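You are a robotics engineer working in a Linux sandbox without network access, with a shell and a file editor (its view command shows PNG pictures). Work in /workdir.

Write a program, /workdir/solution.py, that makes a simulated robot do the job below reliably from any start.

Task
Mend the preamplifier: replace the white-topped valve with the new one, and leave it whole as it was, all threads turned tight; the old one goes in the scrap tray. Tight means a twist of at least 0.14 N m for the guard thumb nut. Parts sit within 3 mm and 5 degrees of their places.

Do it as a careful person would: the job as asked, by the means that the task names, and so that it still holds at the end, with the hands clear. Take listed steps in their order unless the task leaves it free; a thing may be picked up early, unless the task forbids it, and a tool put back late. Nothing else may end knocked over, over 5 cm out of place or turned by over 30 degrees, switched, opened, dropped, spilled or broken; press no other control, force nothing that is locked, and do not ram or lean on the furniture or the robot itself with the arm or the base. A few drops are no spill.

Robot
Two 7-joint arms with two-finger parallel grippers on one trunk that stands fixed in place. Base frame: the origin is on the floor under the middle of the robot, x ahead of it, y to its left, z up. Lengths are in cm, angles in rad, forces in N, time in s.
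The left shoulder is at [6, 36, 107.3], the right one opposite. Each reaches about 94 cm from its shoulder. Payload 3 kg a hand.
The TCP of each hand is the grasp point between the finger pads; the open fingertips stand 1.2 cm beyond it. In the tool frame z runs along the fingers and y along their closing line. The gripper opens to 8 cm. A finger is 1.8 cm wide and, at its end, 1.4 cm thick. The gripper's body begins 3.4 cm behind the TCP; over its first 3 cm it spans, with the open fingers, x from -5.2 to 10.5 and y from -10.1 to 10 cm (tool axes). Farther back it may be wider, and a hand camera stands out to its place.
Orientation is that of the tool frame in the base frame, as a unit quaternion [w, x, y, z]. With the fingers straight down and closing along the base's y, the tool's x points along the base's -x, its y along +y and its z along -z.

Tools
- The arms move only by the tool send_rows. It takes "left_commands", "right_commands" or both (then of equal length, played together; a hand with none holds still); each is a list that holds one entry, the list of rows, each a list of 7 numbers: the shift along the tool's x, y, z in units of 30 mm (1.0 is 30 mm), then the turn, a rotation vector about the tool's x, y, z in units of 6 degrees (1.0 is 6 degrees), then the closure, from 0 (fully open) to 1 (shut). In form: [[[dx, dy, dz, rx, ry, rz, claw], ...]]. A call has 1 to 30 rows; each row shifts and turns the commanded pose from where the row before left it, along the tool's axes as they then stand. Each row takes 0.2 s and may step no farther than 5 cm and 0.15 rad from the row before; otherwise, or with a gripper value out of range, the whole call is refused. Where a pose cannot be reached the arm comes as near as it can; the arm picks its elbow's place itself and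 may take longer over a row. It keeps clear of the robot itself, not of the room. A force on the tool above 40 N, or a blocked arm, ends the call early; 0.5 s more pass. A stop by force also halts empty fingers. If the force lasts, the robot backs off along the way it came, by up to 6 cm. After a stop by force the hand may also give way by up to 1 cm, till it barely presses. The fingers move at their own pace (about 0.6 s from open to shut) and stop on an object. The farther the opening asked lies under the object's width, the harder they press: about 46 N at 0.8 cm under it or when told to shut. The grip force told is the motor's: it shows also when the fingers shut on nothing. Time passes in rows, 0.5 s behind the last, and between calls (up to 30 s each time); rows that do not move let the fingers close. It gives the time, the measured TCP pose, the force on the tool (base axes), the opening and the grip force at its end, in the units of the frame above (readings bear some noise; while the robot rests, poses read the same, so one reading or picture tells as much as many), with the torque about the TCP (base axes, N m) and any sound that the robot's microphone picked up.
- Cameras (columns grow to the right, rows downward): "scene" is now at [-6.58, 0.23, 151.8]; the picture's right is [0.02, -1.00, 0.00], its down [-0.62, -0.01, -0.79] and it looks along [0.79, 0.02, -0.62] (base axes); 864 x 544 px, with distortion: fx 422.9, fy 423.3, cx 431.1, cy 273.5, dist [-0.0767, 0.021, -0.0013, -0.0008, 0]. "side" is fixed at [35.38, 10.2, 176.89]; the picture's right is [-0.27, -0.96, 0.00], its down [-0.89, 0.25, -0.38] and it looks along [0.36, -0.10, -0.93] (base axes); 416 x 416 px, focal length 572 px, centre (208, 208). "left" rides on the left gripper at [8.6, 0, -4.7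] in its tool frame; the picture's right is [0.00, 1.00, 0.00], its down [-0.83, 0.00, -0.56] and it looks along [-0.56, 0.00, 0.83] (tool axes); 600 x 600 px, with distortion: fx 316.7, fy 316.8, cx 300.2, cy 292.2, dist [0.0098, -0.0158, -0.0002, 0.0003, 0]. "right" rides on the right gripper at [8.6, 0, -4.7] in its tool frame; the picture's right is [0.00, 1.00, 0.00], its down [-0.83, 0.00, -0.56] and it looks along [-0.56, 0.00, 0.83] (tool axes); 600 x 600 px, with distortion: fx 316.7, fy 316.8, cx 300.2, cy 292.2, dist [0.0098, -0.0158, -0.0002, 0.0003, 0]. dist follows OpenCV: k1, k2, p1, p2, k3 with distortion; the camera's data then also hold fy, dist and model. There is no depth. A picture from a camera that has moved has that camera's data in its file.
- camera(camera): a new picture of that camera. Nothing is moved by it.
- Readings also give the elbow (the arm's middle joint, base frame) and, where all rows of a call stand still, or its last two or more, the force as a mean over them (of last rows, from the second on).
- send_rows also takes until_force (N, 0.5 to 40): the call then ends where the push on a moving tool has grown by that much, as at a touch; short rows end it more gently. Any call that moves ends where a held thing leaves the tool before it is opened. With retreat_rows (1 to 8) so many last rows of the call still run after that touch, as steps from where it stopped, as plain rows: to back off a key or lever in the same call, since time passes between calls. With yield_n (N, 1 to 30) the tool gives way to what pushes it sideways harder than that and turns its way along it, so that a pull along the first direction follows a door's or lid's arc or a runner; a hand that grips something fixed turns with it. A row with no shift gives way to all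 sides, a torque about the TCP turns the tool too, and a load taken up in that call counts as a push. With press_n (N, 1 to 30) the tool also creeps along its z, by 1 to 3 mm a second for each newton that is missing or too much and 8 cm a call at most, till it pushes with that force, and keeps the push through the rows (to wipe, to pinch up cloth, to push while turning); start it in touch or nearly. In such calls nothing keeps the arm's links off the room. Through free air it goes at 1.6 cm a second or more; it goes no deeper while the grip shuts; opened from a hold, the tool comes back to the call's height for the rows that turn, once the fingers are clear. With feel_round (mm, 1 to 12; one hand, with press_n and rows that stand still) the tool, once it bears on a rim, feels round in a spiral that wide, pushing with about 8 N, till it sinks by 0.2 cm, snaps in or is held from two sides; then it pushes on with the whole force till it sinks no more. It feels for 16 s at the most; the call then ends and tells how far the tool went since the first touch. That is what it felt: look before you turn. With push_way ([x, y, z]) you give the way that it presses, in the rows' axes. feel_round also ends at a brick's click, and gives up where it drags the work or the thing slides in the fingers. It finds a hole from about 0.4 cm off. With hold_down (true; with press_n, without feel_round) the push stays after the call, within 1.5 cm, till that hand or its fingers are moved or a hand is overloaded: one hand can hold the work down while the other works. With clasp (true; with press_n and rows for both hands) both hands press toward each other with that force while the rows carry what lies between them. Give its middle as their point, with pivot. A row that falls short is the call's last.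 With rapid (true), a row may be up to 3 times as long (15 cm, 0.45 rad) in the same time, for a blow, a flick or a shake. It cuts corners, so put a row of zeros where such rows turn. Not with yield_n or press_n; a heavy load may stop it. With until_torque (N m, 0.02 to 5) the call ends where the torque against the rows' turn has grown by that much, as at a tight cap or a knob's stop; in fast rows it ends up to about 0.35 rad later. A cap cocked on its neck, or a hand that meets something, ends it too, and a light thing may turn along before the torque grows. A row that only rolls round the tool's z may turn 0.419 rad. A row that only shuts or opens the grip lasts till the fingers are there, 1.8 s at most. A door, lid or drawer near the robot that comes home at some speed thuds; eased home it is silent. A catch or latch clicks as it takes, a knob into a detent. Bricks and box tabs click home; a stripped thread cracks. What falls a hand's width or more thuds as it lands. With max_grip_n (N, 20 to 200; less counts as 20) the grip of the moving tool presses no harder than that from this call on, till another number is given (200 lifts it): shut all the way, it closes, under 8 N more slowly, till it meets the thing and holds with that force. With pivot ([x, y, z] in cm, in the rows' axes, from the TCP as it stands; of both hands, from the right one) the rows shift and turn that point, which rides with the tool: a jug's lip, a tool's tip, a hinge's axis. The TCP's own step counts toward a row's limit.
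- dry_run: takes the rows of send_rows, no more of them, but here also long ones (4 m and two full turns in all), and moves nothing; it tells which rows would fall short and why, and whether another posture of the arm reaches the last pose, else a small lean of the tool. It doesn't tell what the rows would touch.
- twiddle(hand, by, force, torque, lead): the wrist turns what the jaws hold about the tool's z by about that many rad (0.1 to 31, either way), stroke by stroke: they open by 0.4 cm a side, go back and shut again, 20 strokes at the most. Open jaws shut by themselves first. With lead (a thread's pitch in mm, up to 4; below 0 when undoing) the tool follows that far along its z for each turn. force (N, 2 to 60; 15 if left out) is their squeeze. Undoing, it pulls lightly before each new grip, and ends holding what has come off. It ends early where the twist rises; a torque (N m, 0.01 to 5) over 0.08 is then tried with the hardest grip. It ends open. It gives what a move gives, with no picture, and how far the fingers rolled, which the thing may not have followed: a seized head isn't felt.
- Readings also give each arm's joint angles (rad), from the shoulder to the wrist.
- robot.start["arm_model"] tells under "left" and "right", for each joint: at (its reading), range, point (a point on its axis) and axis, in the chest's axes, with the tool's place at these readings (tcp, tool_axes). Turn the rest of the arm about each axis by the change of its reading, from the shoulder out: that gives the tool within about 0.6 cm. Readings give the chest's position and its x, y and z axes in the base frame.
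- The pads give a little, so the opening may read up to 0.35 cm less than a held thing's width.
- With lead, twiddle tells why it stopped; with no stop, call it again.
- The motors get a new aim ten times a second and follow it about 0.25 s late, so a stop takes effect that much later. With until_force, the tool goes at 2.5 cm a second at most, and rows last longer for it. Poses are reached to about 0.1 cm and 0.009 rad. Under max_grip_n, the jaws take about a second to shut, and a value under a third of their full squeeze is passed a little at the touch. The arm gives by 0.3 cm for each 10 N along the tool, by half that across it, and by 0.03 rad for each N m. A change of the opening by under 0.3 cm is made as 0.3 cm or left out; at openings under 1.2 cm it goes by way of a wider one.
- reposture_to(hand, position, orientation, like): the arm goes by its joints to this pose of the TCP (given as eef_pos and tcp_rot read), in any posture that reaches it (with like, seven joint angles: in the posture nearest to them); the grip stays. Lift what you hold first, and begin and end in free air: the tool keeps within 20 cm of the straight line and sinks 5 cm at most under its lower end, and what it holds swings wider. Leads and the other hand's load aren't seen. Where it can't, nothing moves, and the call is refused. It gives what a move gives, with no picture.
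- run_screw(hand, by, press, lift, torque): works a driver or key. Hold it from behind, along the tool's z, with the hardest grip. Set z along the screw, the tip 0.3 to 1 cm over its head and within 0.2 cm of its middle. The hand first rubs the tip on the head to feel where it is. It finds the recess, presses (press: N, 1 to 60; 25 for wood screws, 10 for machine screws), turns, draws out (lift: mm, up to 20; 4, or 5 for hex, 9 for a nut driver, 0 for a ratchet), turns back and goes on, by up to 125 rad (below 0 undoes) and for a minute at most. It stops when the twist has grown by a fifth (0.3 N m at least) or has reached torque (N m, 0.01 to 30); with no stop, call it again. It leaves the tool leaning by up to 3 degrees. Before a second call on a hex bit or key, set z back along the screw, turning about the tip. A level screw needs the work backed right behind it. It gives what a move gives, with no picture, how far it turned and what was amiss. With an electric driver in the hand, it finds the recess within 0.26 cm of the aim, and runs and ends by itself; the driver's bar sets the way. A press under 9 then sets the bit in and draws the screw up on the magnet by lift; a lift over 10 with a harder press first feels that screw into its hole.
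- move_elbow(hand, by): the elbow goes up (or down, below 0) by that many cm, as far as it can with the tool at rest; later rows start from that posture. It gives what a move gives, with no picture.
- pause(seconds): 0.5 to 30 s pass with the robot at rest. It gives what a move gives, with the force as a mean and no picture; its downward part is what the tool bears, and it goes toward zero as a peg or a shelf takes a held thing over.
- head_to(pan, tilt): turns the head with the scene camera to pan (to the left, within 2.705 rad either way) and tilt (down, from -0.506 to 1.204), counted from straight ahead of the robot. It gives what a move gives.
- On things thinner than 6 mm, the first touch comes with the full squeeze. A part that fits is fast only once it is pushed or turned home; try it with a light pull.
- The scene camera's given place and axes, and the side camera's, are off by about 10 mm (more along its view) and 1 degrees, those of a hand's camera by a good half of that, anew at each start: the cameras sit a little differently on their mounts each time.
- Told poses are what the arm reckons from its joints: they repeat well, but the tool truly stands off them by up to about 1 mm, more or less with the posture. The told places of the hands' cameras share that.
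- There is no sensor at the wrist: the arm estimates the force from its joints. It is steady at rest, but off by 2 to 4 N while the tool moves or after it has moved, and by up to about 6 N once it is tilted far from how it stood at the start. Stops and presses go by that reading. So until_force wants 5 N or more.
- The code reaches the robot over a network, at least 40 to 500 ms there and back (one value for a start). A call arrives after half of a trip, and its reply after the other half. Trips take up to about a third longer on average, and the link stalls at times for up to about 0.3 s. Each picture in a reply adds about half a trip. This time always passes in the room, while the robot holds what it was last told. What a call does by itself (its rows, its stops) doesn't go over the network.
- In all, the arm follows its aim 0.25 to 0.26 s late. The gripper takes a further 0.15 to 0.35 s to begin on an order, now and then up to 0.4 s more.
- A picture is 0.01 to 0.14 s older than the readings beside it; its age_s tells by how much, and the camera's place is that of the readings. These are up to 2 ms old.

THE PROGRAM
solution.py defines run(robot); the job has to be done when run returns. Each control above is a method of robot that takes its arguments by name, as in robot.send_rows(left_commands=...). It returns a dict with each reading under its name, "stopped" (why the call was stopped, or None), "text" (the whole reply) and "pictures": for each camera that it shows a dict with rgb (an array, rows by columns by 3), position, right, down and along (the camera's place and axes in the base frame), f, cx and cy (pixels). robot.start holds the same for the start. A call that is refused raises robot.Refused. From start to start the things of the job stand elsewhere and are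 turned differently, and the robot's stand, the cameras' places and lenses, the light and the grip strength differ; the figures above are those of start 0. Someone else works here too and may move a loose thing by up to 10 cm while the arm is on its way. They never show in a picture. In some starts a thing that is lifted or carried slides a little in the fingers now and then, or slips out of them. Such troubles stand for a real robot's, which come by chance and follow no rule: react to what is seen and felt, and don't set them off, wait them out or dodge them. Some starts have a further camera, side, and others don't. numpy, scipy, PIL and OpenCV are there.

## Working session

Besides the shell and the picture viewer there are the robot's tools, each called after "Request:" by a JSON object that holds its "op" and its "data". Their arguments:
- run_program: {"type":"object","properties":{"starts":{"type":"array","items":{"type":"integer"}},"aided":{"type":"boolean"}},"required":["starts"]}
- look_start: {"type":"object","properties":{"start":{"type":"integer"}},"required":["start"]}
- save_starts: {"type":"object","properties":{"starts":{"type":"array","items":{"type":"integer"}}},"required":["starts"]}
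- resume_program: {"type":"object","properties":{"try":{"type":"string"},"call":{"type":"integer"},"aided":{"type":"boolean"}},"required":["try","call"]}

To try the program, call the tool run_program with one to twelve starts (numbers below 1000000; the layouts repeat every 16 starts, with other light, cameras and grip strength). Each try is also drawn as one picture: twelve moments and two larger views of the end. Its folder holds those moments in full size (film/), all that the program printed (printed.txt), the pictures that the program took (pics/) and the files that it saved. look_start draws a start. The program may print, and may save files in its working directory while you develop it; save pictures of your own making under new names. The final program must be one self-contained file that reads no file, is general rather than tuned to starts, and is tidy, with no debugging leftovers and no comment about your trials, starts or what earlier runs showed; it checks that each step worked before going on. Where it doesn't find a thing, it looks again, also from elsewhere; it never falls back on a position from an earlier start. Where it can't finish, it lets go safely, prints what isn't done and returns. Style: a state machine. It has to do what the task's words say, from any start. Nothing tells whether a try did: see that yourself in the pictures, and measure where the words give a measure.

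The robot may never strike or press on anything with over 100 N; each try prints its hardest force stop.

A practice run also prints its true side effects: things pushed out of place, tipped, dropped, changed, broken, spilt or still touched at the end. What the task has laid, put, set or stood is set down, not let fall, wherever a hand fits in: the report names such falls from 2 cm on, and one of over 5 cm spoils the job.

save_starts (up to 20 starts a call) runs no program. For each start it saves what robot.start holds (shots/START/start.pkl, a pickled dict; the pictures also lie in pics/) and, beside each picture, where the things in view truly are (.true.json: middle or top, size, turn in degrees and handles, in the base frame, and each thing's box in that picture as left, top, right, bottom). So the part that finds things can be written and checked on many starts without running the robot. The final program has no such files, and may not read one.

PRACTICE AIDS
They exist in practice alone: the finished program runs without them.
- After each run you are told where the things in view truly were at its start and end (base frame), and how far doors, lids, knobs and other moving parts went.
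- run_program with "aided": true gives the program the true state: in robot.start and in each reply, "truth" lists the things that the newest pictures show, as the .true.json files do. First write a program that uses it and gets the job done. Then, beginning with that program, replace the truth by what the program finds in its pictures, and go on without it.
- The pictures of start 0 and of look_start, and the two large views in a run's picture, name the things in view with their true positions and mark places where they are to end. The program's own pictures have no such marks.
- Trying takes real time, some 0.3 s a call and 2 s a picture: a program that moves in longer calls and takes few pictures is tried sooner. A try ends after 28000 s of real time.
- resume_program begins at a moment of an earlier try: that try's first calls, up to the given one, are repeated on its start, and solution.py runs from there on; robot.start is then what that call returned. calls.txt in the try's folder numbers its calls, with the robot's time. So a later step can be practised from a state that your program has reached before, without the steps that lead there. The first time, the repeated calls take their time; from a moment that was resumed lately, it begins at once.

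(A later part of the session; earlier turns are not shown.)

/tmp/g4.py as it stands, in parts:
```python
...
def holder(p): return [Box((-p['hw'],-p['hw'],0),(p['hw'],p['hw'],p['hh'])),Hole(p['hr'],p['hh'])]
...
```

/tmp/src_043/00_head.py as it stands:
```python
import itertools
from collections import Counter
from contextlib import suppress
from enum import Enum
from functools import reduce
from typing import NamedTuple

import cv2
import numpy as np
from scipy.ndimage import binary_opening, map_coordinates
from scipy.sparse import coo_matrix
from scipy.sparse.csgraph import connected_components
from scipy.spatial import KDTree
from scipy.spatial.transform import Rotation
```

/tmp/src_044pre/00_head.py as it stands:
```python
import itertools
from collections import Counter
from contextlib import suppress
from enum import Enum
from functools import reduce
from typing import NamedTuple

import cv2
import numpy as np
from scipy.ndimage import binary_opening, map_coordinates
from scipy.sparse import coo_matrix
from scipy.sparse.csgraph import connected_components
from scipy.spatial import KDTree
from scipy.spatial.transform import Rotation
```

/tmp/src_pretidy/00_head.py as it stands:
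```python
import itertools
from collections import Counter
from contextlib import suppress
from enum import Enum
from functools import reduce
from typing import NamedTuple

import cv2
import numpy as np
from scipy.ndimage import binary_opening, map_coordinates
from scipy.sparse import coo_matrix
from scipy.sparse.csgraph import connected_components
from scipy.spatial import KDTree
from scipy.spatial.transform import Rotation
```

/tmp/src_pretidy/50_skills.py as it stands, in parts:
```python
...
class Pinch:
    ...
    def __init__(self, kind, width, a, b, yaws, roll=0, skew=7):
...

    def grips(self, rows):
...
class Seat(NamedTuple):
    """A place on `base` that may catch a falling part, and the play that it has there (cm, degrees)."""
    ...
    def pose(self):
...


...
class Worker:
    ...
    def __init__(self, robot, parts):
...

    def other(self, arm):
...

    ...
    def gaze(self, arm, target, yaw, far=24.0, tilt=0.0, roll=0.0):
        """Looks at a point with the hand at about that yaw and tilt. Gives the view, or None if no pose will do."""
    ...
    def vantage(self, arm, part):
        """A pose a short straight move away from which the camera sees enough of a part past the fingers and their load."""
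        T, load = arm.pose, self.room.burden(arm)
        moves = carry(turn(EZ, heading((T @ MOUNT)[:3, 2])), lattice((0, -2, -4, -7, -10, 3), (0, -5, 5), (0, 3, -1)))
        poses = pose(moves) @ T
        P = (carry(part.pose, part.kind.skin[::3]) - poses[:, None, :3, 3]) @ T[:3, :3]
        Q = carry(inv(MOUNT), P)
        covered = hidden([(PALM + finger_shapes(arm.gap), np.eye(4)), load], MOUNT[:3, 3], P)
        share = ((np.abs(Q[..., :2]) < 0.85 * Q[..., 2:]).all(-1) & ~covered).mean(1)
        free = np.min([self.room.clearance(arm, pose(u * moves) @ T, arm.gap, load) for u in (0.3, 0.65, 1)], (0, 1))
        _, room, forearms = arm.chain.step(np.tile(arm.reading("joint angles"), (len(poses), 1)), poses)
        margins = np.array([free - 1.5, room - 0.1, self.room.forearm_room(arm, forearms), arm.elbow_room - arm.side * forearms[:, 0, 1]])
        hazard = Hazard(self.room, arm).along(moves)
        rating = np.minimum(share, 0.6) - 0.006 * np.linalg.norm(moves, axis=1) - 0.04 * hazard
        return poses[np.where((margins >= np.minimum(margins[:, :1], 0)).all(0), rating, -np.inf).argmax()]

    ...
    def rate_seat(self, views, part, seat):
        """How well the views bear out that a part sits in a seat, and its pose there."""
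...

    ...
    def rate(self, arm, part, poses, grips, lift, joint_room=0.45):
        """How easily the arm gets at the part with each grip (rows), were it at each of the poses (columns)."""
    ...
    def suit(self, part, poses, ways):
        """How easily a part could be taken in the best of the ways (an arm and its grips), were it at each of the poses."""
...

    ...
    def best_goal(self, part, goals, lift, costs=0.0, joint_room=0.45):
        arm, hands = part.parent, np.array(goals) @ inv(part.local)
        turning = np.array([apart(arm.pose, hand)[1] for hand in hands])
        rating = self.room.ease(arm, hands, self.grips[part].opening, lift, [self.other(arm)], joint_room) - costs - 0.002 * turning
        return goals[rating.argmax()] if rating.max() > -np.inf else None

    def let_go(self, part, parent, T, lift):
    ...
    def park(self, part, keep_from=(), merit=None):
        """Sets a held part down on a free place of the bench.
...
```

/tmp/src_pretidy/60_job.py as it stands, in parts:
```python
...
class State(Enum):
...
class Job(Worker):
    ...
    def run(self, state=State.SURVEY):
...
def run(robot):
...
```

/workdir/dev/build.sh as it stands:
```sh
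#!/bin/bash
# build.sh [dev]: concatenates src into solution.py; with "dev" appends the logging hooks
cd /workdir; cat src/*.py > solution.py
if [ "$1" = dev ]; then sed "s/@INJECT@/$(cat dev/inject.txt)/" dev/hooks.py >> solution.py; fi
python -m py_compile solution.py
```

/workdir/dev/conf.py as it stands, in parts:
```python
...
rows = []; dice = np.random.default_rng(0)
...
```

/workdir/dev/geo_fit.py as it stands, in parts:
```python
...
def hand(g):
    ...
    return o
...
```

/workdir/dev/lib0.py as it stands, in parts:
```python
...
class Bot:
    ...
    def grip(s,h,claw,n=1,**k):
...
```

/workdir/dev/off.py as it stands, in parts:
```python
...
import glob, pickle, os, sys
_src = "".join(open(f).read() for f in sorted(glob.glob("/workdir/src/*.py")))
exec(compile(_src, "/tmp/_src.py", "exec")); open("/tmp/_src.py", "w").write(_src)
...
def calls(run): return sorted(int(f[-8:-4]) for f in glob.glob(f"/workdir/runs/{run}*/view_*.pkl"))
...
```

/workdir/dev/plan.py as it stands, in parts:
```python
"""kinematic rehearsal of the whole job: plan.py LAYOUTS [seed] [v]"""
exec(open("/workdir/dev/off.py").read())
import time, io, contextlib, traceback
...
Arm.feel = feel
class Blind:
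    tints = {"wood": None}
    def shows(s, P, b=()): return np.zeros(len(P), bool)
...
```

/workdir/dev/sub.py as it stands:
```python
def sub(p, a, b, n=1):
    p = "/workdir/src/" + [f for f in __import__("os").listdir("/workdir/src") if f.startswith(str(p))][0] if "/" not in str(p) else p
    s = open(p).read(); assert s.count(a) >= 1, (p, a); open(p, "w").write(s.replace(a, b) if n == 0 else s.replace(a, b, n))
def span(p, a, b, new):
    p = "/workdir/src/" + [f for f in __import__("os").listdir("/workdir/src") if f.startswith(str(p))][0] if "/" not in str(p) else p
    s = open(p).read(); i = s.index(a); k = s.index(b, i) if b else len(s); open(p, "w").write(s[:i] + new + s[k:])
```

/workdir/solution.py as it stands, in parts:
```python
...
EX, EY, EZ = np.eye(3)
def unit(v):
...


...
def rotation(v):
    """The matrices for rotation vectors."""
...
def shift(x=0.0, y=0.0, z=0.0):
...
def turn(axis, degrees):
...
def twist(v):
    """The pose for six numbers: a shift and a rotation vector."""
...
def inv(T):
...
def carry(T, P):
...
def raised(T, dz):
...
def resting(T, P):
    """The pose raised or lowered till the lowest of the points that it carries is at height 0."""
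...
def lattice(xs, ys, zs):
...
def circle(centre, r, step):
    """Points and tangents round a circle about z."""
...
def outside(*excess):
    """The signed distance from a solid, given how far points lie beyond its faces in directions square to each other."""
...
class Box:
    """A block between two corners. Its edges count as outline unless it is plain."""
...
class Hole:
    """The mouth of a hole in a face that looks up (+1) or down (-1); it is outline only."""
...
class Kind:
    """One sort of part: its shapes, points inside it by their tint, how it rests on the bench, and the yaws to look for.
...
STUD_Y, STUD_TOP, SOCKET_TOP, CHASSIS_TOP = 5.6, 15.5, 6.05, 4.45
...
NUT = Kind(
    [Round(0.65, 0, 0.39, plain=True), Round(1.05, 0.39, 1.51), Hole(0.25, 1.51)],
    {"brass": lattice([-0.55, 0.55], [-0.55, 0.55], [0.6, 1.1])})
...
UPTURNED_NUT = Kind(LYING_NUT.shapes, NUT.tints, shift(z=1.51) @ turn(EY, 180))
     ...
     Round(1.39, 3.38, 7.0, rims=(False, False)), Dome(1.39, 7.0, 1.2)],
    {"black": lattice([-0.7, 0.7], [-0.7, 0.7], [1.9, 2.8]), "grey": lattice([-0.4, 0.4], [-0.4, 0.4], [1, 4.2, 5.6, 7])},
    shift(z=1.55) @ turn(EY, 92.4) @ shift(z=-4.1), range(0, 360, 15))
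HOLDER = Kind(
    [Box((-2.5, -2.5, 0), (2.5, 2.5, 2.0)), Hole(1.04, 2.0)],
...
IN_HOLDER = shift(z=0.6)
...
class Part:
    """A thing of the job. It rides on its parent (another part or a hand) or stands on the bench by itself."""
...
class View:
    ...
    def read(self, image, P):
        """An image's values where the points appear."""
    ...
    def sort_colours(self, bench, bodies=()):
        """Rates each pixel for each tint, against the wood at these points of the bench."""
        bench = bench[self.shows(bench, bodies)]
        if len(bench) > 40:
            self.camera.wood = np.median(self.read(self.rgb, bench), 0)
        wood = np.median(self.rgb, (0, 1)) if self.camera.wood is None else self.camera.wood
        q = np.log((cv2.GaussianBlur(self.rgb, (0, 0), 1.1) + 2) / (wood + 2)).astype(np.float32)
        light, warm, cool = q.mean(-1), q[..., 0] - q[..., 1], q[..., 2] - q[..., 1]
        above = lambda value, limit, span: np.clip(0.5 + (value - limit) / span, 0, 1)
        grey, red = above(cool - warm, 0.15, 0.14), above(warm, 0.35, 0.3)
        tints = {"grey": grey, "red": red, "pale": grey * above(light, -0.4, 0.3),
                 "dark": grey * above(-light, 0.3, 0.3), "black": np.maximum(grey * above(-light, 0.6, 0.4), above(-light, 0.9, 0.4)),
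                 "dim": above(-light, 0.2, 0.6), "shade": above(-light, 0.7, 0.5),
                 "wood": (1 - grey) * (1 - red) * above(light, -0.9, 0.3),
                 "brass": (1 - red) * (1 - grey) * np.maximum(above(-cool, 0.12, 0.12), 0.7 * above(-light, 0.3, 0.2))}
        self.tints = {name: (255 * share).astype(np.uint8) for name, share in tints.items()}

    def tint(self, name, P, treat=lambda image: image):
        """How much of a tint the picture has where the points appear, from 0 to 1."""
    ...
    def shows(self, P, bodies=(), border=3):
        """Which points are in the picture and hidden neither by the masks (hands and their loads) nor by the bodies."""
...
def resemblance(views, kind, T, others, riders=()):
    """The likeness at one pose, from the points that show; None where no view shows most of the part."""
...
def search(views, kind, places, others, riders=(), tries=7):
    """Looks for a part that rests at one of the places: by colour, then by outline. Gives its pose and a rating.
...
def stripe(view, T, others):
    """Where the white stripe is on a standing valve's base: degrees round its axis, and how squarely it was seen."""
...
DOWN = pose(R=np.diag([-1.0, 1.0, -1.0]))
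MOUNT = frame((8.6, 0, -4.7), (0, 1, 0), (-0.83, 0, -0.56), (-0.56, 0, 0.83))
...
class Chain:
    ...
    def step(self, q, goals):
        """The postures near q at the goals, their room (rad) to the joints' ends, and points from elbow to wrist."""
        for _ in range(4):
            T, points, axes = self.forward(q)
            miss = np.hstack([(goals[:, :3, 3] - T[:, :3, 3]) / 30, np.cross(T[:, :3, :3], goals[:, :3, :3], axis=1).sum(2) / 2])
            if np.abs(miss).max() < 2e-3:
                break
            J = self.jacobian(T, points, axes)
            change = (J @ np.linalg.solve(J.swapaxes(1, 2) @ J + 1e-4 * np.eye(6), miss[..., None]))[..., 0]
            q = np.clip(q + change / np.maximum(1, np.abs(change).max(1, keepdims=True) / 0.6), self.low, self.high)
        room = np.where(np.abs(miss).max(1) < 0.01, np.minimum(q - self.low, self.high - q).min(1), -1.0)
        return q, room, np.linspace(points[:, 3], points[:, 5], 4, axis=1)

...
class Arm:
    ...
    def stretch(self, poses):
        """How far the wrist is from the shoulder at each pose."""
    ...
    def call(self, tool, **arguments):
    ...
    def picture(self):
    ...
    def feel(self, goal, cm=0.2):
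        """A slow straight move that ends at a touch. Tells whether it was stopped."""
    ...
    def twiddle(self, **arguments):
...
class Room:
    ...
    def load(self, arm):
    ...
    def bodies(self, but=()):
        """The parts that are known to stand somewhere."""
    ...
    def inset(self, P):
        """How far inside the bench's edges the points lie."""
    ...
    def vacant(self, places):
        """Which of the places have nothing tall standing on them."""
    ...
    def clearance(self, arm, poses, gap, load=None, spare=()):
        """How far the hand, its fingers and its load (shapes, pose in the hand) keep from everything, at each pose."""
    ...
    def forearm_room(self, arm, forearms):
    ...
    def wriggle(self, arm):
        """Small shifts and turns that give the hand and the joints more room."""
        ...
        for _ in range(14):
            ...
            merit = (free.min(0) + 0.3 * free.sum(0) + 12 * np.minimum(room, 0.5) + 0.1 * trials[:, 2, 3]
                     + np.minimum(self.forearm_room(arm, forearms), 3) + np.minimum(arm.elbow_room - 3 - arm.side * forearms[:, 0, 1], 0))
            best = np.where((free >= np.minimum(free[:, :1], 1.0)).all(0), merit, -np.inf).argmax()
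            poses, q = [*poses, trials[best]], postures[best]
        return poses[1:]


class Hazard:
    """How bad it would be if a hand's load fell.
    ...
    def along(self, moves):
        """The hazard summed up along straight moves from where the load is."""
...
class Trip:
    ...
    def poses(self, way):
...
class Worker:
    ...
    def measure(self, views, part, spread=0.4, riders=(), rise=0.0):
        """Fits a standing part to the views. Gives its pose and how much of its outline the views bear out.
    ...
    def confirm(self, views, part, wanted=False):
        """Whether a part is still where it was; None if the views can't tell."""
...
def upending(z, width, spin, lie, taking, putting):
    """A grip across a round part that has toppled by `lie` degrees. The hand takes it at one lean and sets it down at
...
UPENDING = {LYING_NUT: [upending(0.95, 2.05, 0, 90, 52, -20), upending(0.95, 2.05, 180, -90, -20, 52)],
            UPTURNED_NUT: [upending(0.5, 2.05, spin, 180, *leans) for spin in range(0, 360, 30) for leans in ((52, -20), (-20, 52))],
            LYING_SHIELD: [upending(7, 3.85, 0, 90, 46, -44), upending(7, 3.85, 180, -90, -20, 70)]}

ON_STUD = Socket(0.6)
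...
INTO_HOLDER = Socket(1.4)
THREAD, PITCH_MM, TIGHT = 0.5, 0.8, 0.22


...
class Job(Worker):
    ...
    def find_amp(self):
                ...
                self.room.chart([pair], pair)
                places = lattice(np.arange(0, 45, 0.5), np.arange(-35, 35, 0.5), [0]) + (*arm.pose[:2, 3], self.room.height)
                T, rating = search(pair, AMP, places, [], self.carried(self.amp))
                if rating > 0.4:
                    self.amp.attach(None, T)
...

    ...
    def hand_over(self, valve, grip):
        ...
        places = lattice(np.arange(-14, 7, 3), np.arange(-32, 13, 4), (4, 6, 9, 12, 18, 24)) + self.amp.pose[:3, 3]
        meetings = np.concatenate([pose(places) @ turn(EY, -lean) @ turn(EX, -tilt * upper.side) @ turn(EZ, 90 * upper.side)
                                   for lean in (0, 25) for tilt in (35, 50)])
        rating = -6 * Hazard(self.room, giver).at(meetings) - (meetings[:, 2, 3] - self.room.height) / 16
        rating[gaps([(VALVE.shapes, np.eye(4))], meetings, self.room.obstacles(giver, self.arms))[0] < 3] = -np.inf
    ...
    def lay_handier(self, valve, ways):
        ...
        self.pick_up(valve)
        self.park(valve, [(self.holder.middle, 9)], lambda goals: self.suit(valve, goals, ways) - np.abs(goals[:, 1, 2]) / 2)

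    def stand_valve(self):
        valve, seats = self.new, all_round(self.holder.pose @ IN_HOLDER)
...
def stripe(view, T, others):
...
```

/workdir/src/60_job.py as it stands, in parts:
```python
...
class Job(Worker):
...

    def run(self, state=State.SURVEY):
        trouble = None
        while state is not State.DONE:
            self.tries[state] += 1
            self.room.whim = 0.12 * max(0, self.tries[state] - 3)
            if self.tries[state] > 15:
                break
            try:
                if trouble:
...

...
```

```bash
cd /workdir && cat > /tmp/tidy.py <<'EOF'
import glob
F = {f[4:6]: f for f in glob.glob("src/*.py")}
L = {k: open(f).read().split("\n") for k, f in F.items()}
R = {}
def r(key, text, more=0):
    k, n = key.split(":"); R[k, int(n)] = text.strip("\n"), more
r("10:99", '''
    """The signed distance from a solid, given how far points lie beyond its faces along axes square to each other."""''')
r("10:129", '''
        return outside(*(np.maximum(self.lo[k] - P[..., k], P[..., k] - self.hi[k]) for k in range(3)))''')
r("10:196", '''
        rings = [circle((0, 0, np.sin(a)), np.cos(a), step)[0] for a in (0.5, 1.0, 1.4)]
        return self.centre + np.vstack(rings) * self.size''')
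r("15:5", '''
    """One sort of part: its shapes, points inside it by their tint, how it rests on the bench, and its likely yaws.''')
r("15:19", '''
        rests = [resting(turn(axis, angle) @ self.rest, self.skin) for angle in angles]
        return [Kind(self.shapes, self.tints, rest, range(0, 360, 15), self) for rest in rests]''', 1)
r("15:57", '''
    [Box((-2.18, -6.8, 0), (2.18, 6.8, 0.98)), Hole(1.19, 0.98), *[Hole(0.33, 0.98, y=y) for y in (-STUD_Y, STUD_Y)]],''')
r("15:70", '''
    {"black": lattice([-0.7, 0.7], [-0.7, 0.7], [1.9, 2.8]),
     "grey": lattice([-0.4, 0.4], [-0.4, 0.4], [1, 4.2, 5.6, 7])},''')
r("20:15", '''
        fx, fy = picture["f"], picture.get("fy", picture["f"])
        self.K = np.array([[fx, 0, picture["cx"]], [0, fy, picture["cy"]], [0, 0, 1]])''')
r("20:19", '''
        rgb = np.ascontiguousarray(picture["rgb"], np.float32)
        rgb = cv2.remap(rgb, *maps, cv2.INTER_CUBIC, borderMode=cv2.BORDER_REPLICATE)''')
r("20:49", '''
                 "dark": grey * above(-light, 0.3, 0.3),
                 "black": np.maximum(grey * above(-light, 0.6, 0.4), above(-light, 0.9, 0.4)),''')
r("20:62", '''
        ahead = carry(inv(self.eye), P)[..., 2] > 1
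        inside = (uv > border).all(-1) & (uv < np.array(self.size) - border).all(-1) & ahead''')
r("20:117", '''
    """How steeply the colour changes along each normal, in half pixels from -width to width; more so in the dark."""''')
r("20:120", '''
        at = uv[:, None] + along[:, None] * normals[:, None] + off * normals[:, None, ::-1] * (-1, 1)
        u, v = np.moveaxis(at, -1, 0).astype(np.float32)
        profile = profile + cv2.remap(view.rgb, u, v, cv2.INTER_LINEAR, borderMode=cv2.BORDER_REPLICATE) / 3''', 1)
r("20:249", '''
    seen = (facing > 0.45) & view.shows(P, others).all(0)
    ridge = (light - np.maximum(np.roll(light, 10), np.roll(light, -10))) * seen''')
r("30:67", '''
            miss = np.hstack([(goals[:, :3, 3] - T[:, :3, 3]) / 30,
                              np.cross(T[:, :3, :3], goals[:, :3, :3], axis=1).sum(2) / 2])''')
r("30:152", '''
            turned = rotation(u * tilt) @ self.home[:3, :3] @ rotation(u * spin[:, None] * EZ)
            q, room, forearm = self.chain.step(q, pose(self.home[:3, 3] * (1 - u) + above[:, :3, 3] * u, turned))''', 1)
r("30:174", '''
            commands = {f"{self.name}_commands": [rows[first:first + 30]]}
            stopped = self.call("send_rows", **commands, **options)["stopped"]''')
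r("40:8", '''
    codes = np.floor(P / size).astype(int) @ (1, 2000, 4000000)
    _, cell, counts = np.unique(codes, return_inverse=True, return_counts=True)''')
r("40:159", '''
            overreach = np.maximum(0, arm.stretch(trials) - 78.5)
            best = (free.min(0) + 0.3 * free.sum(0) + 0.1 * steps[:, 2] - 1.5 * overreach).argmax()''')
r("40:170", '''
            moves = dice.uniform(-1, 1, (150, 6)) * np.repeat((1.0, 0.06), 3)
            moves[0] = 0
            trials = poses[-1] @ twist(moves)''')
r("40:174", '''
                     + np.minimum(self.forearm_room(arm, forearms), 3)
                     + np.minimum(arm.elbow_room - 3 - arm.side * forearms[:, 0, 1], 0))''')
r("40:193", '''
        low = room.clutter[room.clutter[:, 2] < room.height + 8]
        self.traps = KDTree(np.vstack([low, *traps, arm.shoulder])[:, :2])''')
r("40:216", '''
        hazards = [self.at(pose(u * moves) @ self.part.pose) for u in np.linspace(0, 1, 12)]
        return np.mean(hazards, 0) * np.linalg.norm(moves, axis=1)''')
r("40:234", '''
            height = min(max(a[2], b[2]) + up, 126)
            c, d = (np.r_[p[:2] + back * unit(self.arm.shoulder[:2] - p[:2]), height] for p in (a, b))''')
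r("40:279", '''
            new = dice.normal(0, scatter, 4) * (0.7, 0.7, 1, 0.03)
            new += [np.interp(near, range(len(points)), column) for column in points.T]''')
r("50:35", '''
        self.low = np.array([0, 0, -45, -roll, -0.5, 0.1, -skew, -0.4])
        self.high = np.array([0, 1, 80, roll, 0.5, 0.85, skew, 0.4])''')
r("50:154", '''
            back = pose(-carry(MOUNT, (0, 0, far + farther)))
            poses.append(pose(target) @ lean @ turn(EZ, yaw + aside) @ DOWN @ back)''')
r("50:165", '''
        """A pose a short straight move away from which the camera sees a part well past the fingers and their load."""''')
r("50:175", '''
        margins = np.array([free - 1.5, room - 0.1, self.room.forearm_room(arm, forearms),
                            arm.elbow_room - arm.side * forearms[:, 0, 1]])''')
r("50:193", '''
        others = self.room.bodies([part, *riders])
        alike = resemblance(views, part.kind, part.pose, others, [rider.body for rider in riders])''')
r("50:211", '''
        far = np.linalg.norm((places - part.middle)[:, :2], axis=1)
        places = places[far < radius if radius else self.room.vacant(places)]''')
r("50:213", '''

        def find(kind):
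            return kind, *search(views, kind, places, others, carried, 12 if part.dropped and not kind.propped else 7)
'''.replace("\n\n", "\n@\n") + "@")
r("50:244", '''
                target = lost[0] * (1, 1, 0) + (0, dy / 4, self.room.height) if yaw and lost else centre + (0, dy, 0)''')
r("50:279", '''
            finds = [(*self.rate_seat(views, part, seat), seat) for seat in seats]
            rating, T, seat = max(finds, key=lambda found: found[0])''')
r("50:337", '''
            ease = self.room.ease(arm, hands, opening, lift, [part, self.other(arm)], joint_room)
            rating[rows] = ease.reshape(len(rows), -1)''')
r("50:341", '''
        """How easily a part could be taken in the best of the ways (an arm and its grips) at each of the poses."""
        ratings = [self.rate(arm, part, poses, [grip], 4)[0] - grip.cost for arm, grips in ways for grip in grips]
        return np.max(ratings, 0)''', 1)
r("50:371", '''
                scattered = dice.normal(varied, scatter * (pinch.high - pinch.low))
                varied[:, 1:] = np.clip(scattered, pinch.low, pinch.high)[:, 1:]''')
r("50:383", '''
        comfort = 0.05 * np.minimum(hand, 2.5) - [0.15 * grip.cost for grip in grips]
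        merit = np.minimum(tightest, 0.4) + comfort * np.clip(tightest / 0.2, 0.2, 1)''')
r("50:390", '''
        """Brings the open fingers round a part. Near the bench, they feel for it and keep just off it."""''')
r("50:454", '''
        rating = self.room.ease(arm, hands, self.grips[part].opening, lift, [self.other(arm)], joint_room)
        rating -= costs + 0.002 * turning''')
r("50:472", '''
        hazard = np.tile(Hazard(self.room, arm).along(places + 6 * EZ - part.middle), 12)
        costs = 0.2 * hazard - np.minimum(free, 4) / 2 - np.minimum(inset, 4.5) / 3
        for point, needed in keep_from:
            costs += np.maximum(0, needed - np.linalg.norm((goals[:, :3, 3] - point)[:, :2], axis=1)) / 3''', 1)
r("50:477", '''
            gains = merit(goals[some]) if merit else 0
            goal = self.best_goal(part, raised(goals[some], 0.15), 4, costs[some] - gains)''')
r("50:498", '''
        bare = view.tint("wood", under, lambda image: cv2.dilate(image, np.ones((13, 13))))
        if len(under) > 10 and bare.mean() < 0.8:''')
r("50:567", '''
        """How to bear on a part and where to draw it, so that one of the grips gains room: (rating, bearing, move)."""''')
r("50:577", '''
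        drawn = pose(moves) @ part.pose
        room = [self.room.clearance(arm, drawn @ grip.pose, grip.opening, spare=spare) for grip in grips]''')
r("50:581", '''
        ease = np.min([self.rate(arm, part, pose(u * moves) @ part.pose, bearings, 2) for u in shares[::2]], 0)
        rating = ease / 2 + 2 * gain - [[bearing.cost] for bearing in bearings]''', 1)
r("60:61", '''
            UPTURNED_NUT: [upending(0.5, 2.05, spin, 180, *leans)
                           for spin in range(0, 360, 30) for leans in ((52, -20), (-20, 52))],''')
r("60:95", '''
        self.nuts = [Part("left nut", NUT, self.amp, shift(0, STUD_Y, 14.4)),
                     Part("right nut", NUT, self.amp, shift(0, -STUD_Y, 14.4))]''')
r("60:97", '''
        parts = [self.amp, self.tray, self.holder, self.new, self.old, self.shield, self.plate, *self.nuts]
        super().__init__(robot, parts)''')
r("60:119", '''
            seats = Seat(self.holder, IN_HOLDER), Seat(self.amp, self.old.seat)
            return [seat for seat in seats if seat.base not in taken]''')
r("60:125", '''
            others = [(raised(part.seat, THREAD),), (raised(part.seat, 1.1), (0.3, 0.3, 0.1, 8, 8, 0))]''')
r("60:185", '''
        over_bench = part and self.room.inset(part.middle) > 2
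        if over_bench and arm.feel(raised(arm.pose, self.room.height - arm.pose[2, 3]), 0.4):''')
r("60:203", '''
                places = lattice(np.arange(0, 45, 0.5), np.arange(-35, 35, 0.5), [0])
                places += *arm.pose[:2, 3], self.room.height''')
r("60:231", '''
            for yaw, tilt, roll, far in ROUND_OF_VIEWS:
                target = carry(self.amp.pose, (1, 0, 9))
                views.append(self.gaze(arm, target, yaw * arm.side, far, tilt, roll * arm.side))''', 1)
r("60:269", '''
        meetings = np.concatenate([pose(places) @ turn(EY, -lean) @ turn(EX, -tilt * upper.side)
                                   for lean in (0, 25) for tilt in (35, 50)]) @ turn(EZ, 90 * upper.side)''', 1)
r("60:307", '''
        self.park(valve, [(self.holder.middle, 9)],
                  lambda goals: self.suit(valve, goals, ways) - np.abs(goals[:, 1, 2]) / 2)''')
r("60:391", '''
        """Looks round the valve in the holder till two views agree on its stripe, and turns its model's -x to that."""''')
r("60:455", '''
                replies = (arm.twiddle(by=-12.5, force=20, torque=0.5, lead=-PITCH_MM) for _ in range(6))
                if not any("come off" in reply["text"] for reply in replies):''')
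r("60:488", '''
        """Fetches a part and lowers it onto a seat of the first list that can be reached. It stays in the hand."""''')
for (k, n), (text, more) in sorted(R.items(), reverse=True):
    L[k][n - 1:n + more] = ["" if l == "@" else l for l in text.split("\n")]
for k, f in F.items(): open(f, "w").write("\n".join(L[k]))
EOF
python /tmp/tidy.py && python - <<'E'
exec(open("dev/sub.py").read())
sub(60, "THREAD, PITCH_MM, TIGHT = 0.5, 0.8, 0.22\n", """THREAD, PITCH_MM = 0.5, 0.8
TIGHT = 0.22  # N m: the 0.14 that is asked for, and a margin for the arm's estimate of it
# The hand's yaw, tilt and roll (degrees) and the camera's distance for each view that calibrates a camera.
ROUND_OF_VIEWS = (0, 25, 0, 23), (70, 0, 0, 18), (0, 0, -20, 23), (-70, 0, 0, 18), (-130, 0, 0, 23)
""")
s=open("src/00_head.py").read()
open("src/00_head.py","w").write('''"""Mends the preamplifier: swaps its white-topped valve for the new one and puts shield and guard back on.

The hand cameras find the parts by colour and outline, and everything else on the bench as a cloud of points.
`Job` is the state machine; each state checks its step by sight or by touch, and after any trouble the hands are
freed, the bench is looked over again and the state is taken up anew.
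"""
''' + s)
E
awk 'length > 120 {print substr(FILENAME,5,2)":"FNR":"$0}' src/*.py; ./dev/build.sh; diff <(cat /tmp/src_pretidy/*.py) solution.py | grep -c '^[<>]'; python -m pyflakes solution.py 2>&1 | head; python -m pycodestyle --max-line-length=120 solution.py 2>&1 | head -30; grep -n "def find" -B4 -A6 src/50_skills.py
```

```text
192
python3.13: No module named pyflakes
python3.13: No module named pycodestyle
215-        far = np.linalg.norm((places - part.middle)[:, :2], axis=1)
216-        places = places[far < radius if radius else self.room.vacant(places)]
217-        others, carried = self.room.bodies([part, *self.riders(part)]), self.carried(part)
218-
219:        def find(kind):
220-            return kind, *search(views, kind, places, others, carried, 12 if part.dropped and not kind.propped else 7)
221-
222-        finds = list(map(find, part.kinds if part.dropped else [part.kind]))
223-        if part.dropped and radius and max(rating for *_, rating in finds) < 0.62:
224-            finds += map(find, PROPPED.get(part.kinds[0], ()))
225-        kind, T, rating = max(finds, key=lambda found: found[2])
```

```bash
cd /workdir && python - <<'E'
import ast, collections, builtins
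src=open("solution.py").read(); t=ast.parse(src)
names=collections.Counter()
for n in ast.walk(t):
    if isinstance(n,ast.Name) and isinstance(n.ctx,ast.Load): names[n.id]+=1
    if isinstance(n,ast.Attribute) and isinstance(n.ctx,ast.Load): names[n.attr]+=1
for n in ast.walk(t):
    if isinstance(n,(ast.FunctionDef,ast.ClassDef)) and not names[n.name] and not n.name.startswith("__"): print("unused def",n.name)
    if isinstance(n,ast.Name) and isinstance(n.ctx,ast.Store) and not names[n.id] and n.id!="_": print("unused name",n.id,n.lineno)
    if isinstance(n,ast.Attribute) and isinstance(n.ctx,ast.Store) and not names[n.attr]: print("unused attr",n.attr,n.lineno)
    if isinstance(n,ast.alias) and not names[n.asname or n.name]: print("unused import",n.name)
for f in ast.walk(t):
    if isinstance(f,ast.FunctionDef):
        loads={n.id for n in ast.walk(f) if isinstance(n,ast.Name) and isinstance(n.ctx,ast.Load)}
        for n in ast.walk(f):
            if isinstance(n,ast.Name) and isinstance(n.ctx,ast.Store) and n.id not in loads and n.id!="_": print("unused local",f.name,n.id)
        for a in f.args.args:
            if a.arg not in loads and a.arg!="self": print("unused arg",f.name,a.arg)
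E
export OMP_NUM_THREADS=1
sed 's#/workdir/src/\*.py#/tmp/src_pretidy/*.py#' dev/off.py > /tmp/off_pre.py; sed 's#/workdir/dev/off.py#/tmp/off_pre.py#' dev/plan.py > /tmp/plan_pre.py
(B=1 python /tmp/plan_pre.py "[0,7,6]" 0 > /tmp/p_pre.txt 2>&1 &); B=1 python dev/plan.py "[0,7,6]" 0 > /tmp/p_post.txt 2>&1; sleep 8; cut -c1-250 /tmp/p_pre.txt; echo; cut -c1-250 /tmp/p_post.txt
cat > /tmp/t3.py <<'E'
import sys; exec(open(sys.argv[1]).read())
for c in calls("043_start112")[20:120:12]:
    j,arm,v=at("043_start112",c); T,s=j.measure([v],j.amp); print(c,T[:3,3].round(4).tolist(),round(s,4),j.confirm([v],j.holder),stripe(v,j.new.pose,[]))
E
diff <(python /tmp/t3.py /tmp/off_pre.py) <(python /tmp/t3.py dev/off.py) && echo vision same
```

```text
unused def survey
unused def stand_valve
unused def scrap_valve
unused def fit_valve
unused def undo_nuts
unused def lift_plate
unused def lift_shield
unused def fit_shield
unused def fit_plate
unused def tighten_nuts
unused def inspect
     new:37cm/2.7/7% lef:34cm/5.1/18% rig:43cm/6.3/20% gua:47cm/8.6/28% shi:60cm/10.8/27% old:44cm/18.0/50% old:18cm/1.4/8% new:42cm/9.8/13% shi:63cm/9.4/7% gua:56cm/11.2/7% rig:42cm/6.0/9% lef:33cm/4.3/9% SUM 93 FIRST 16.9
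    RISK length 400 over 163 brink 52 high 60 H 737
0 cpu 40 t 339 Vh[-4,6,-1] l:new l:left@[-2,23] r:right@[8,-35] l:guard@[2,31] l:shield@[-2,39] r:old elb l:new l:shield Vp[0,-3,3] l:guard repost 

     new:37cm/2.7/7% lef:30cm/5.0/18% SUM 8 FIRST 12.4
    RISK length 42 over 16 brink 6 high 3 H 49
0 cpu 14 t 55 Vh[-4,6,-1] l:new 
      1x Traceback (most recent call last):
      1x   File "/workdir/dev/plan.py", line 108, in <module>
      1x     try: j.run(State.STAND_VALVE)
      1x          ~~~~~^^^^^^^^^^^^^^^^^^^
      1x   File "/tmp/_src.py", line 1956, in run
      1x     state, trouble = getattr(self, state.name.lower())(), None
      1x                      ~~~~~~~~~~~~~~~~~~~~~~~~~~~~~~~~~^^
      1x   File "/tmp/_src.py", line 2313, in undo_nuts
      1x     self.take_off(nut, NUT_GRIPS, 3)
      1x     ~~~~~~~~~~~~~^^^^^^^^^^^^^^^^^^^
      1x   File "/tmp/_src.py", line 2322, in take_off
      1x     self.set_aside(part)
      1x     ~~~~~~~~~~~~~~^^^^^^
      1x   File "/tmp/_src.py", line 2110, in set_aside
      1x     self.park(part, [(self.tray.middle, 15), (self.holder.middle, 9)])
      1x     ~~~~~~~~~^^^^^^^^^^^^^^^^^^^^^^^^^^^^^^^^^^^^^^^^^^^^^^^^^^^^^^^^^
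      1x   File "/tmp/_src.py", line 1729, in park
      1x     bare = view.tint("wood", under, lambda image: cv2.dilate(image, np.ones((13, 13))))
      1x            ^^^^^^^^^
      1x AttributeError: 'Blind' object has no attribute 'tint'. Did you mean: 'tints'?
     new:93cm/25.3/14% lef:28cm/3.8/14% SUM 29 FIRST 14.0
    RISK length 93 over 10 brink 6 high 14 H 225
7 cpu 12 t 44 Vh[-5,7,-1] l:new 
      1x Traceback (most recent call last):
      1x   File "/workdir/dev/plan.py", line 108, in <module>
      1x     try: j.run(State.STAND_VALVE)
      1x          ~~~~~^^^^^^^^^^^^^^^^^^^
      1x   File "/tmp/_src.py", line 1956, in run
      1x     state, trouble = getattr(self, state.name.lower())(), None
      1x                      ~~~~~~~~~~~~~~~~~~~~~~~~~~~~~~~~~^^
      1x   File "/tmp/_src.py", line 2313, in undo_nuts
      1x     self.take_off(nut, NUT_GRIPS, 3)
      1x     ~~~~~~~~~~~~~^^^^^^^^^^^^^^^^^^^
      1x   File "/tmp/_src.py", line 2322, in take_off
      1x     self.set_aside(part)
      1x     ~~~~~~~~~~~~~~^^^^^^
      1x   File "/tmp/_src.py", line 2110, in set_aside
      1x     self.park(part, [(self.tray.middle, 15), (self.holder.middle, 9)])
      1x     ~~~~~~~~~^^^^^^^^^^^^^^^^^^^^^^^^^^^^^^^^^^^^^^^^^^^^^^^^^^^^^^^^^
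      1x   File "/tmp/_src.py", line 1729, in park
      1x     bare = view.tint("wood", under, lambda image: cv2.dilate(image, np.ones((13, 13))))
      1x            ^^^^^^^^^
      1x AttributeError: 'Blind' object has no attribute 'tint'. Did you mean: 'tints'?
     new:19cm/1.1/6% SUM 1 FIRST 5.7
    RISK length 16 over 0 brink 1 high 0 H 8
6 cpu 7 t 16  
      1x Traceback (most recent call last):
      1x   File "/workdir/dev/plan.py", line 108, in <module>
      1x     try: j.run(State.STAND_VALVE)
      1x          ~~~~~^^^^^^^^^^^^^^^^^^^
      1x   File "/tmp/_src.py", line 1956, in run
      1x     state, trouble = getattr(self, state.name.lower())(), None
      1x                      ~~~~~~~~~~~~~~~~~~~~~~~~~~~~~~~~~^^
      1x   File "/tmp/_src.py", line 2172, in stand_valve
      1x     self.lay_handier(valve, ways)
      1x     ~~~~~~~~~~~~~~~~^^^^^^^^^^^^^
      1x   File "/tmp/_src.py", line 2158, in lay_handier
      1x     self.park(valve, [(self.holder.middle, 9)],
      1x     ~~~~~~~~~^^^^^^^^^^^^^^^^^^^^^^^^^^^^^^^^^^
      1x               lambda goals: self.suit(valve, goals, ways) - np.abs(goals[:, 1, 2]) / 2)
      1x               ^^^^^^^^^^^^^^^^^^^^^^^^^^^^^^^^^^^^^^^^^^^^^^^^^^^^^^^^^^^^^^^^^^^^^^^^^
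      1x   File "/tmp/_src.py", line 1729, in park
      1x     bare = view.tint("wood", under, lambda image: cv2.dilate(image, np.ones((13, 13))))
      1x            ^^^^^^^^^
      1x AttributeError: 'Blind' object has no attribute 'tint'. Did you mean: 'tints'?
vision same
```

```bash
cd /workdir && export OMP_NUM_THREADS=1; grep -n "class Blind" -A4 dev/plan.py | cut -c1-200; sed -i 's/^class Blind:/class Blind:\n    def tint(s, name, P, treat=None): return np.ones(len(P))/' dev/plan.py; python - <<'E'
exec(open("dev/sub.py").read())
sub(60, '''    def run(self, state=State.SURVEY):
        trouble = None
''', '''    def run(self, state=State.SURVEY):
        steps = {State.SURVEY: self.survey, State.STAND_VALVE: self.stand_valve, State.UNDO_NUTS: self.undo_nuts,
                 State.LIFT_PLATE: self.lift_plate, State.LIFT_SHIELD: self.lift_shield,
                 State.SCRAP_VALVE: self.scrap_valve, State.FIT_VALVE: self.fit_valve,
                 State.FIT_SHIELD: self.fit_shield, State.FIT_PLATE: self.fit_plate,
                 State.TIGHTEN_NUTS: self.tighten_nuts, State.INSPECT: self.inspect}
        trouble = None
''')
sub(60, "getattr(self, state.name.lower())(), None", "steps[state](), None")
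E
B=1 python dev/plan.py "[0,7,6]" 0 > /tmp/p_post.txt 2>&1; cut -c1-250 /tmp/p_pre.txt; echo; cut -c1-250 /tmp/p_post.txt
```

```text
40:class Blind:
41-    tints = {"wood": None}
42-    def shows(s, P, b=()): return np.zeros(len(P), bool)
43-Worker.look = lambda s, arm: Blind()
44-Worker.review = lambda s, arm, wanted=None, view=None: Blind()
     new:37cm/2.7/7% lef:34cm/5.1/18% rig:43cm/6.3/20% gua:47cm/8.6/28% shi:60cm/10.8/27% old:44cm/18.0/50% old:18cm/1.4/8% new:42cm/9.8/13% shi:63cm/9.4/7% gua:56cm/11.2/7% rig:42cm/6.0/9% lef:33cm/4.3/9% SUM 93 FIRST 16.9
    RISK length 400 over 163 brink 52 high 60 H 737
0 cpu 40 t 339 Vh[-4,6,-1] l:new l:left@[-2,23] r:right@[8,-35] l:guard@[2,31] l:shield@[-2,39] r:old elb l:new l:shield Vp[0,-3,3] l:guard repost 
     new:93cm/25.3/14% lef:32cm/3.9/14% rig:31cm/4.2/15% gua:48cm/7.2/23% shi:40cm/8.0/26% old:44cm/13.2/39% old:21cm/1.2/6% new:33cm/6.5/19% shi:39cm/8.0/17% gua:58cm/9.8/6% rig:30cm/3.7/10% lef:32cm/4.0/10% SUM 95 FIRST 16.7
    RISK length 379 over 39 brink 33 high 58 H 724
7 cpu 46 t 311 Vh[-5,7,-1] l:new l:left@[0,23] l:right@[-2,-21] l:guard@[2,31] l:shield@[2,-15] repost r:old elb l:new l:shield Vp[0,-3,3] l:guard repost 
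     new:23cm/1.2/5% new:57cm/3.4/5% lef:35cm/4.9/17% rig:30cm/3.6/13% gua:54cm/13.7/30% shi:38cm/6.6/22% old:43cm/11.4/32% old:22cm/1.4/6% new:33cm/7.1/21% shi:39cm/6.4/15% gua:61cm/10.8/6% rig:28cm/3.4/12% lef:35cm/4.1/8% SUM 78 FIRST 14.8
    RISK length 370 over 79 brink 41 high 47 H 591
6 cpu 54 t 349 l:new@[0,25] Vh[-1,9,-1] l:new repost l:left@[-2,25] l:right@[-2,-19] l:guard@[0,35] l:shield@[2,-15] r:old elb elb elb l:new l:shield Vp[0,-3,3] l:guard 

     new:37cm/2.7/7% lef:34cm/5.1/18% rig:43cm/6.3/20% gua:47cm/8.6/28% shi:60cm/10.8/27% old:44cm/18.0/50% old:18cm/1.4/8% new:42cm/9.8/13% shi:63cm/9.4/7% gua:56cm/11.2/7% rig:42cm/6.0/9% lef:33cm/4.3/9% SUM 93 FIRST 16.9
    RISK length 400 over 163 brink 52 high 60 H 737
0 cpu 36 t 339 Vh[-4,6,-1] l:new l:left@[-2,23] r:right@[8,-35] l:guard@[2,31] l:shield@[-2,39] r:old elb l:new l:shield Vp[0,-3,3] l:guard repost 
     new:93cm/25.3/14% lef:32cm/3.9/14% rig:31cm/4.2/15% gua:48cm/7.2/23% shi:40cm/8.0/26% old:44cm/13.2/39% old:21cm/1.2/6% new:33cm/6.5/19% shi:39cm/8.0/17% gua:58cm/9.8/6% rig:30cm/3.7/10% lef:32cm/4.0/10% SUM 95 FIRST 16.7
    RISK length 379 over 39 brink 33 high 58 H 724
7 cpu 50 t 311 Vh[-5,7,-1] l:new l:left@[0,23] l:right@[-2,-21] l:guard@[2,31] l:shield@[2,-15] repost r:old elb l:new l:shield Vp[0,-3,3] l:guard repost 
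     new:23cm/1.2/5% new:57cm/3.4/5% lef:35cm/4.9/17% rig:30cm/3.6/13% gua:54cm/13.7/30% shi:38cm/6.6/22% old:43cm/11.4/32% old:22cm/1.4/6% new:33cm/7.1/21% shi:39cm/6.4/15% gua:61cm/10.8/6% rig:28cm/3.4/12% lef:35cm/4.1/8% SUM 78 FIRST 14.8
    RISK length 370 over 79 brink 41 high 47 H 591
6 cpu 49 t 349 l:new@[0,25] Vh[-1,9,-1] l:new repost l:left@[-2,25] l:right@[-2,-19] l:guard@[0,35] l:shield@[2,-15] r:old elb elb elb l:new l:shield Vp[0,-3,3] l:guard 
```

```bash
cd /workdir && ./dev/build.sh && cp solution.py /tmp/solution_045.py && cp -r src /tmp/src_045 && wc -l solution.py && grep -n "open(\|pickle\|truth\|print(" solution.py
```

```text
2422 solution.py
1963:                print(f"Trying to {state.value}: {error}")
2021:        print("Not done: " + "; ".join(left) if left else "The preamplifier is mended.")
2416:                print(f"The {part.name} does not look seated.")
```

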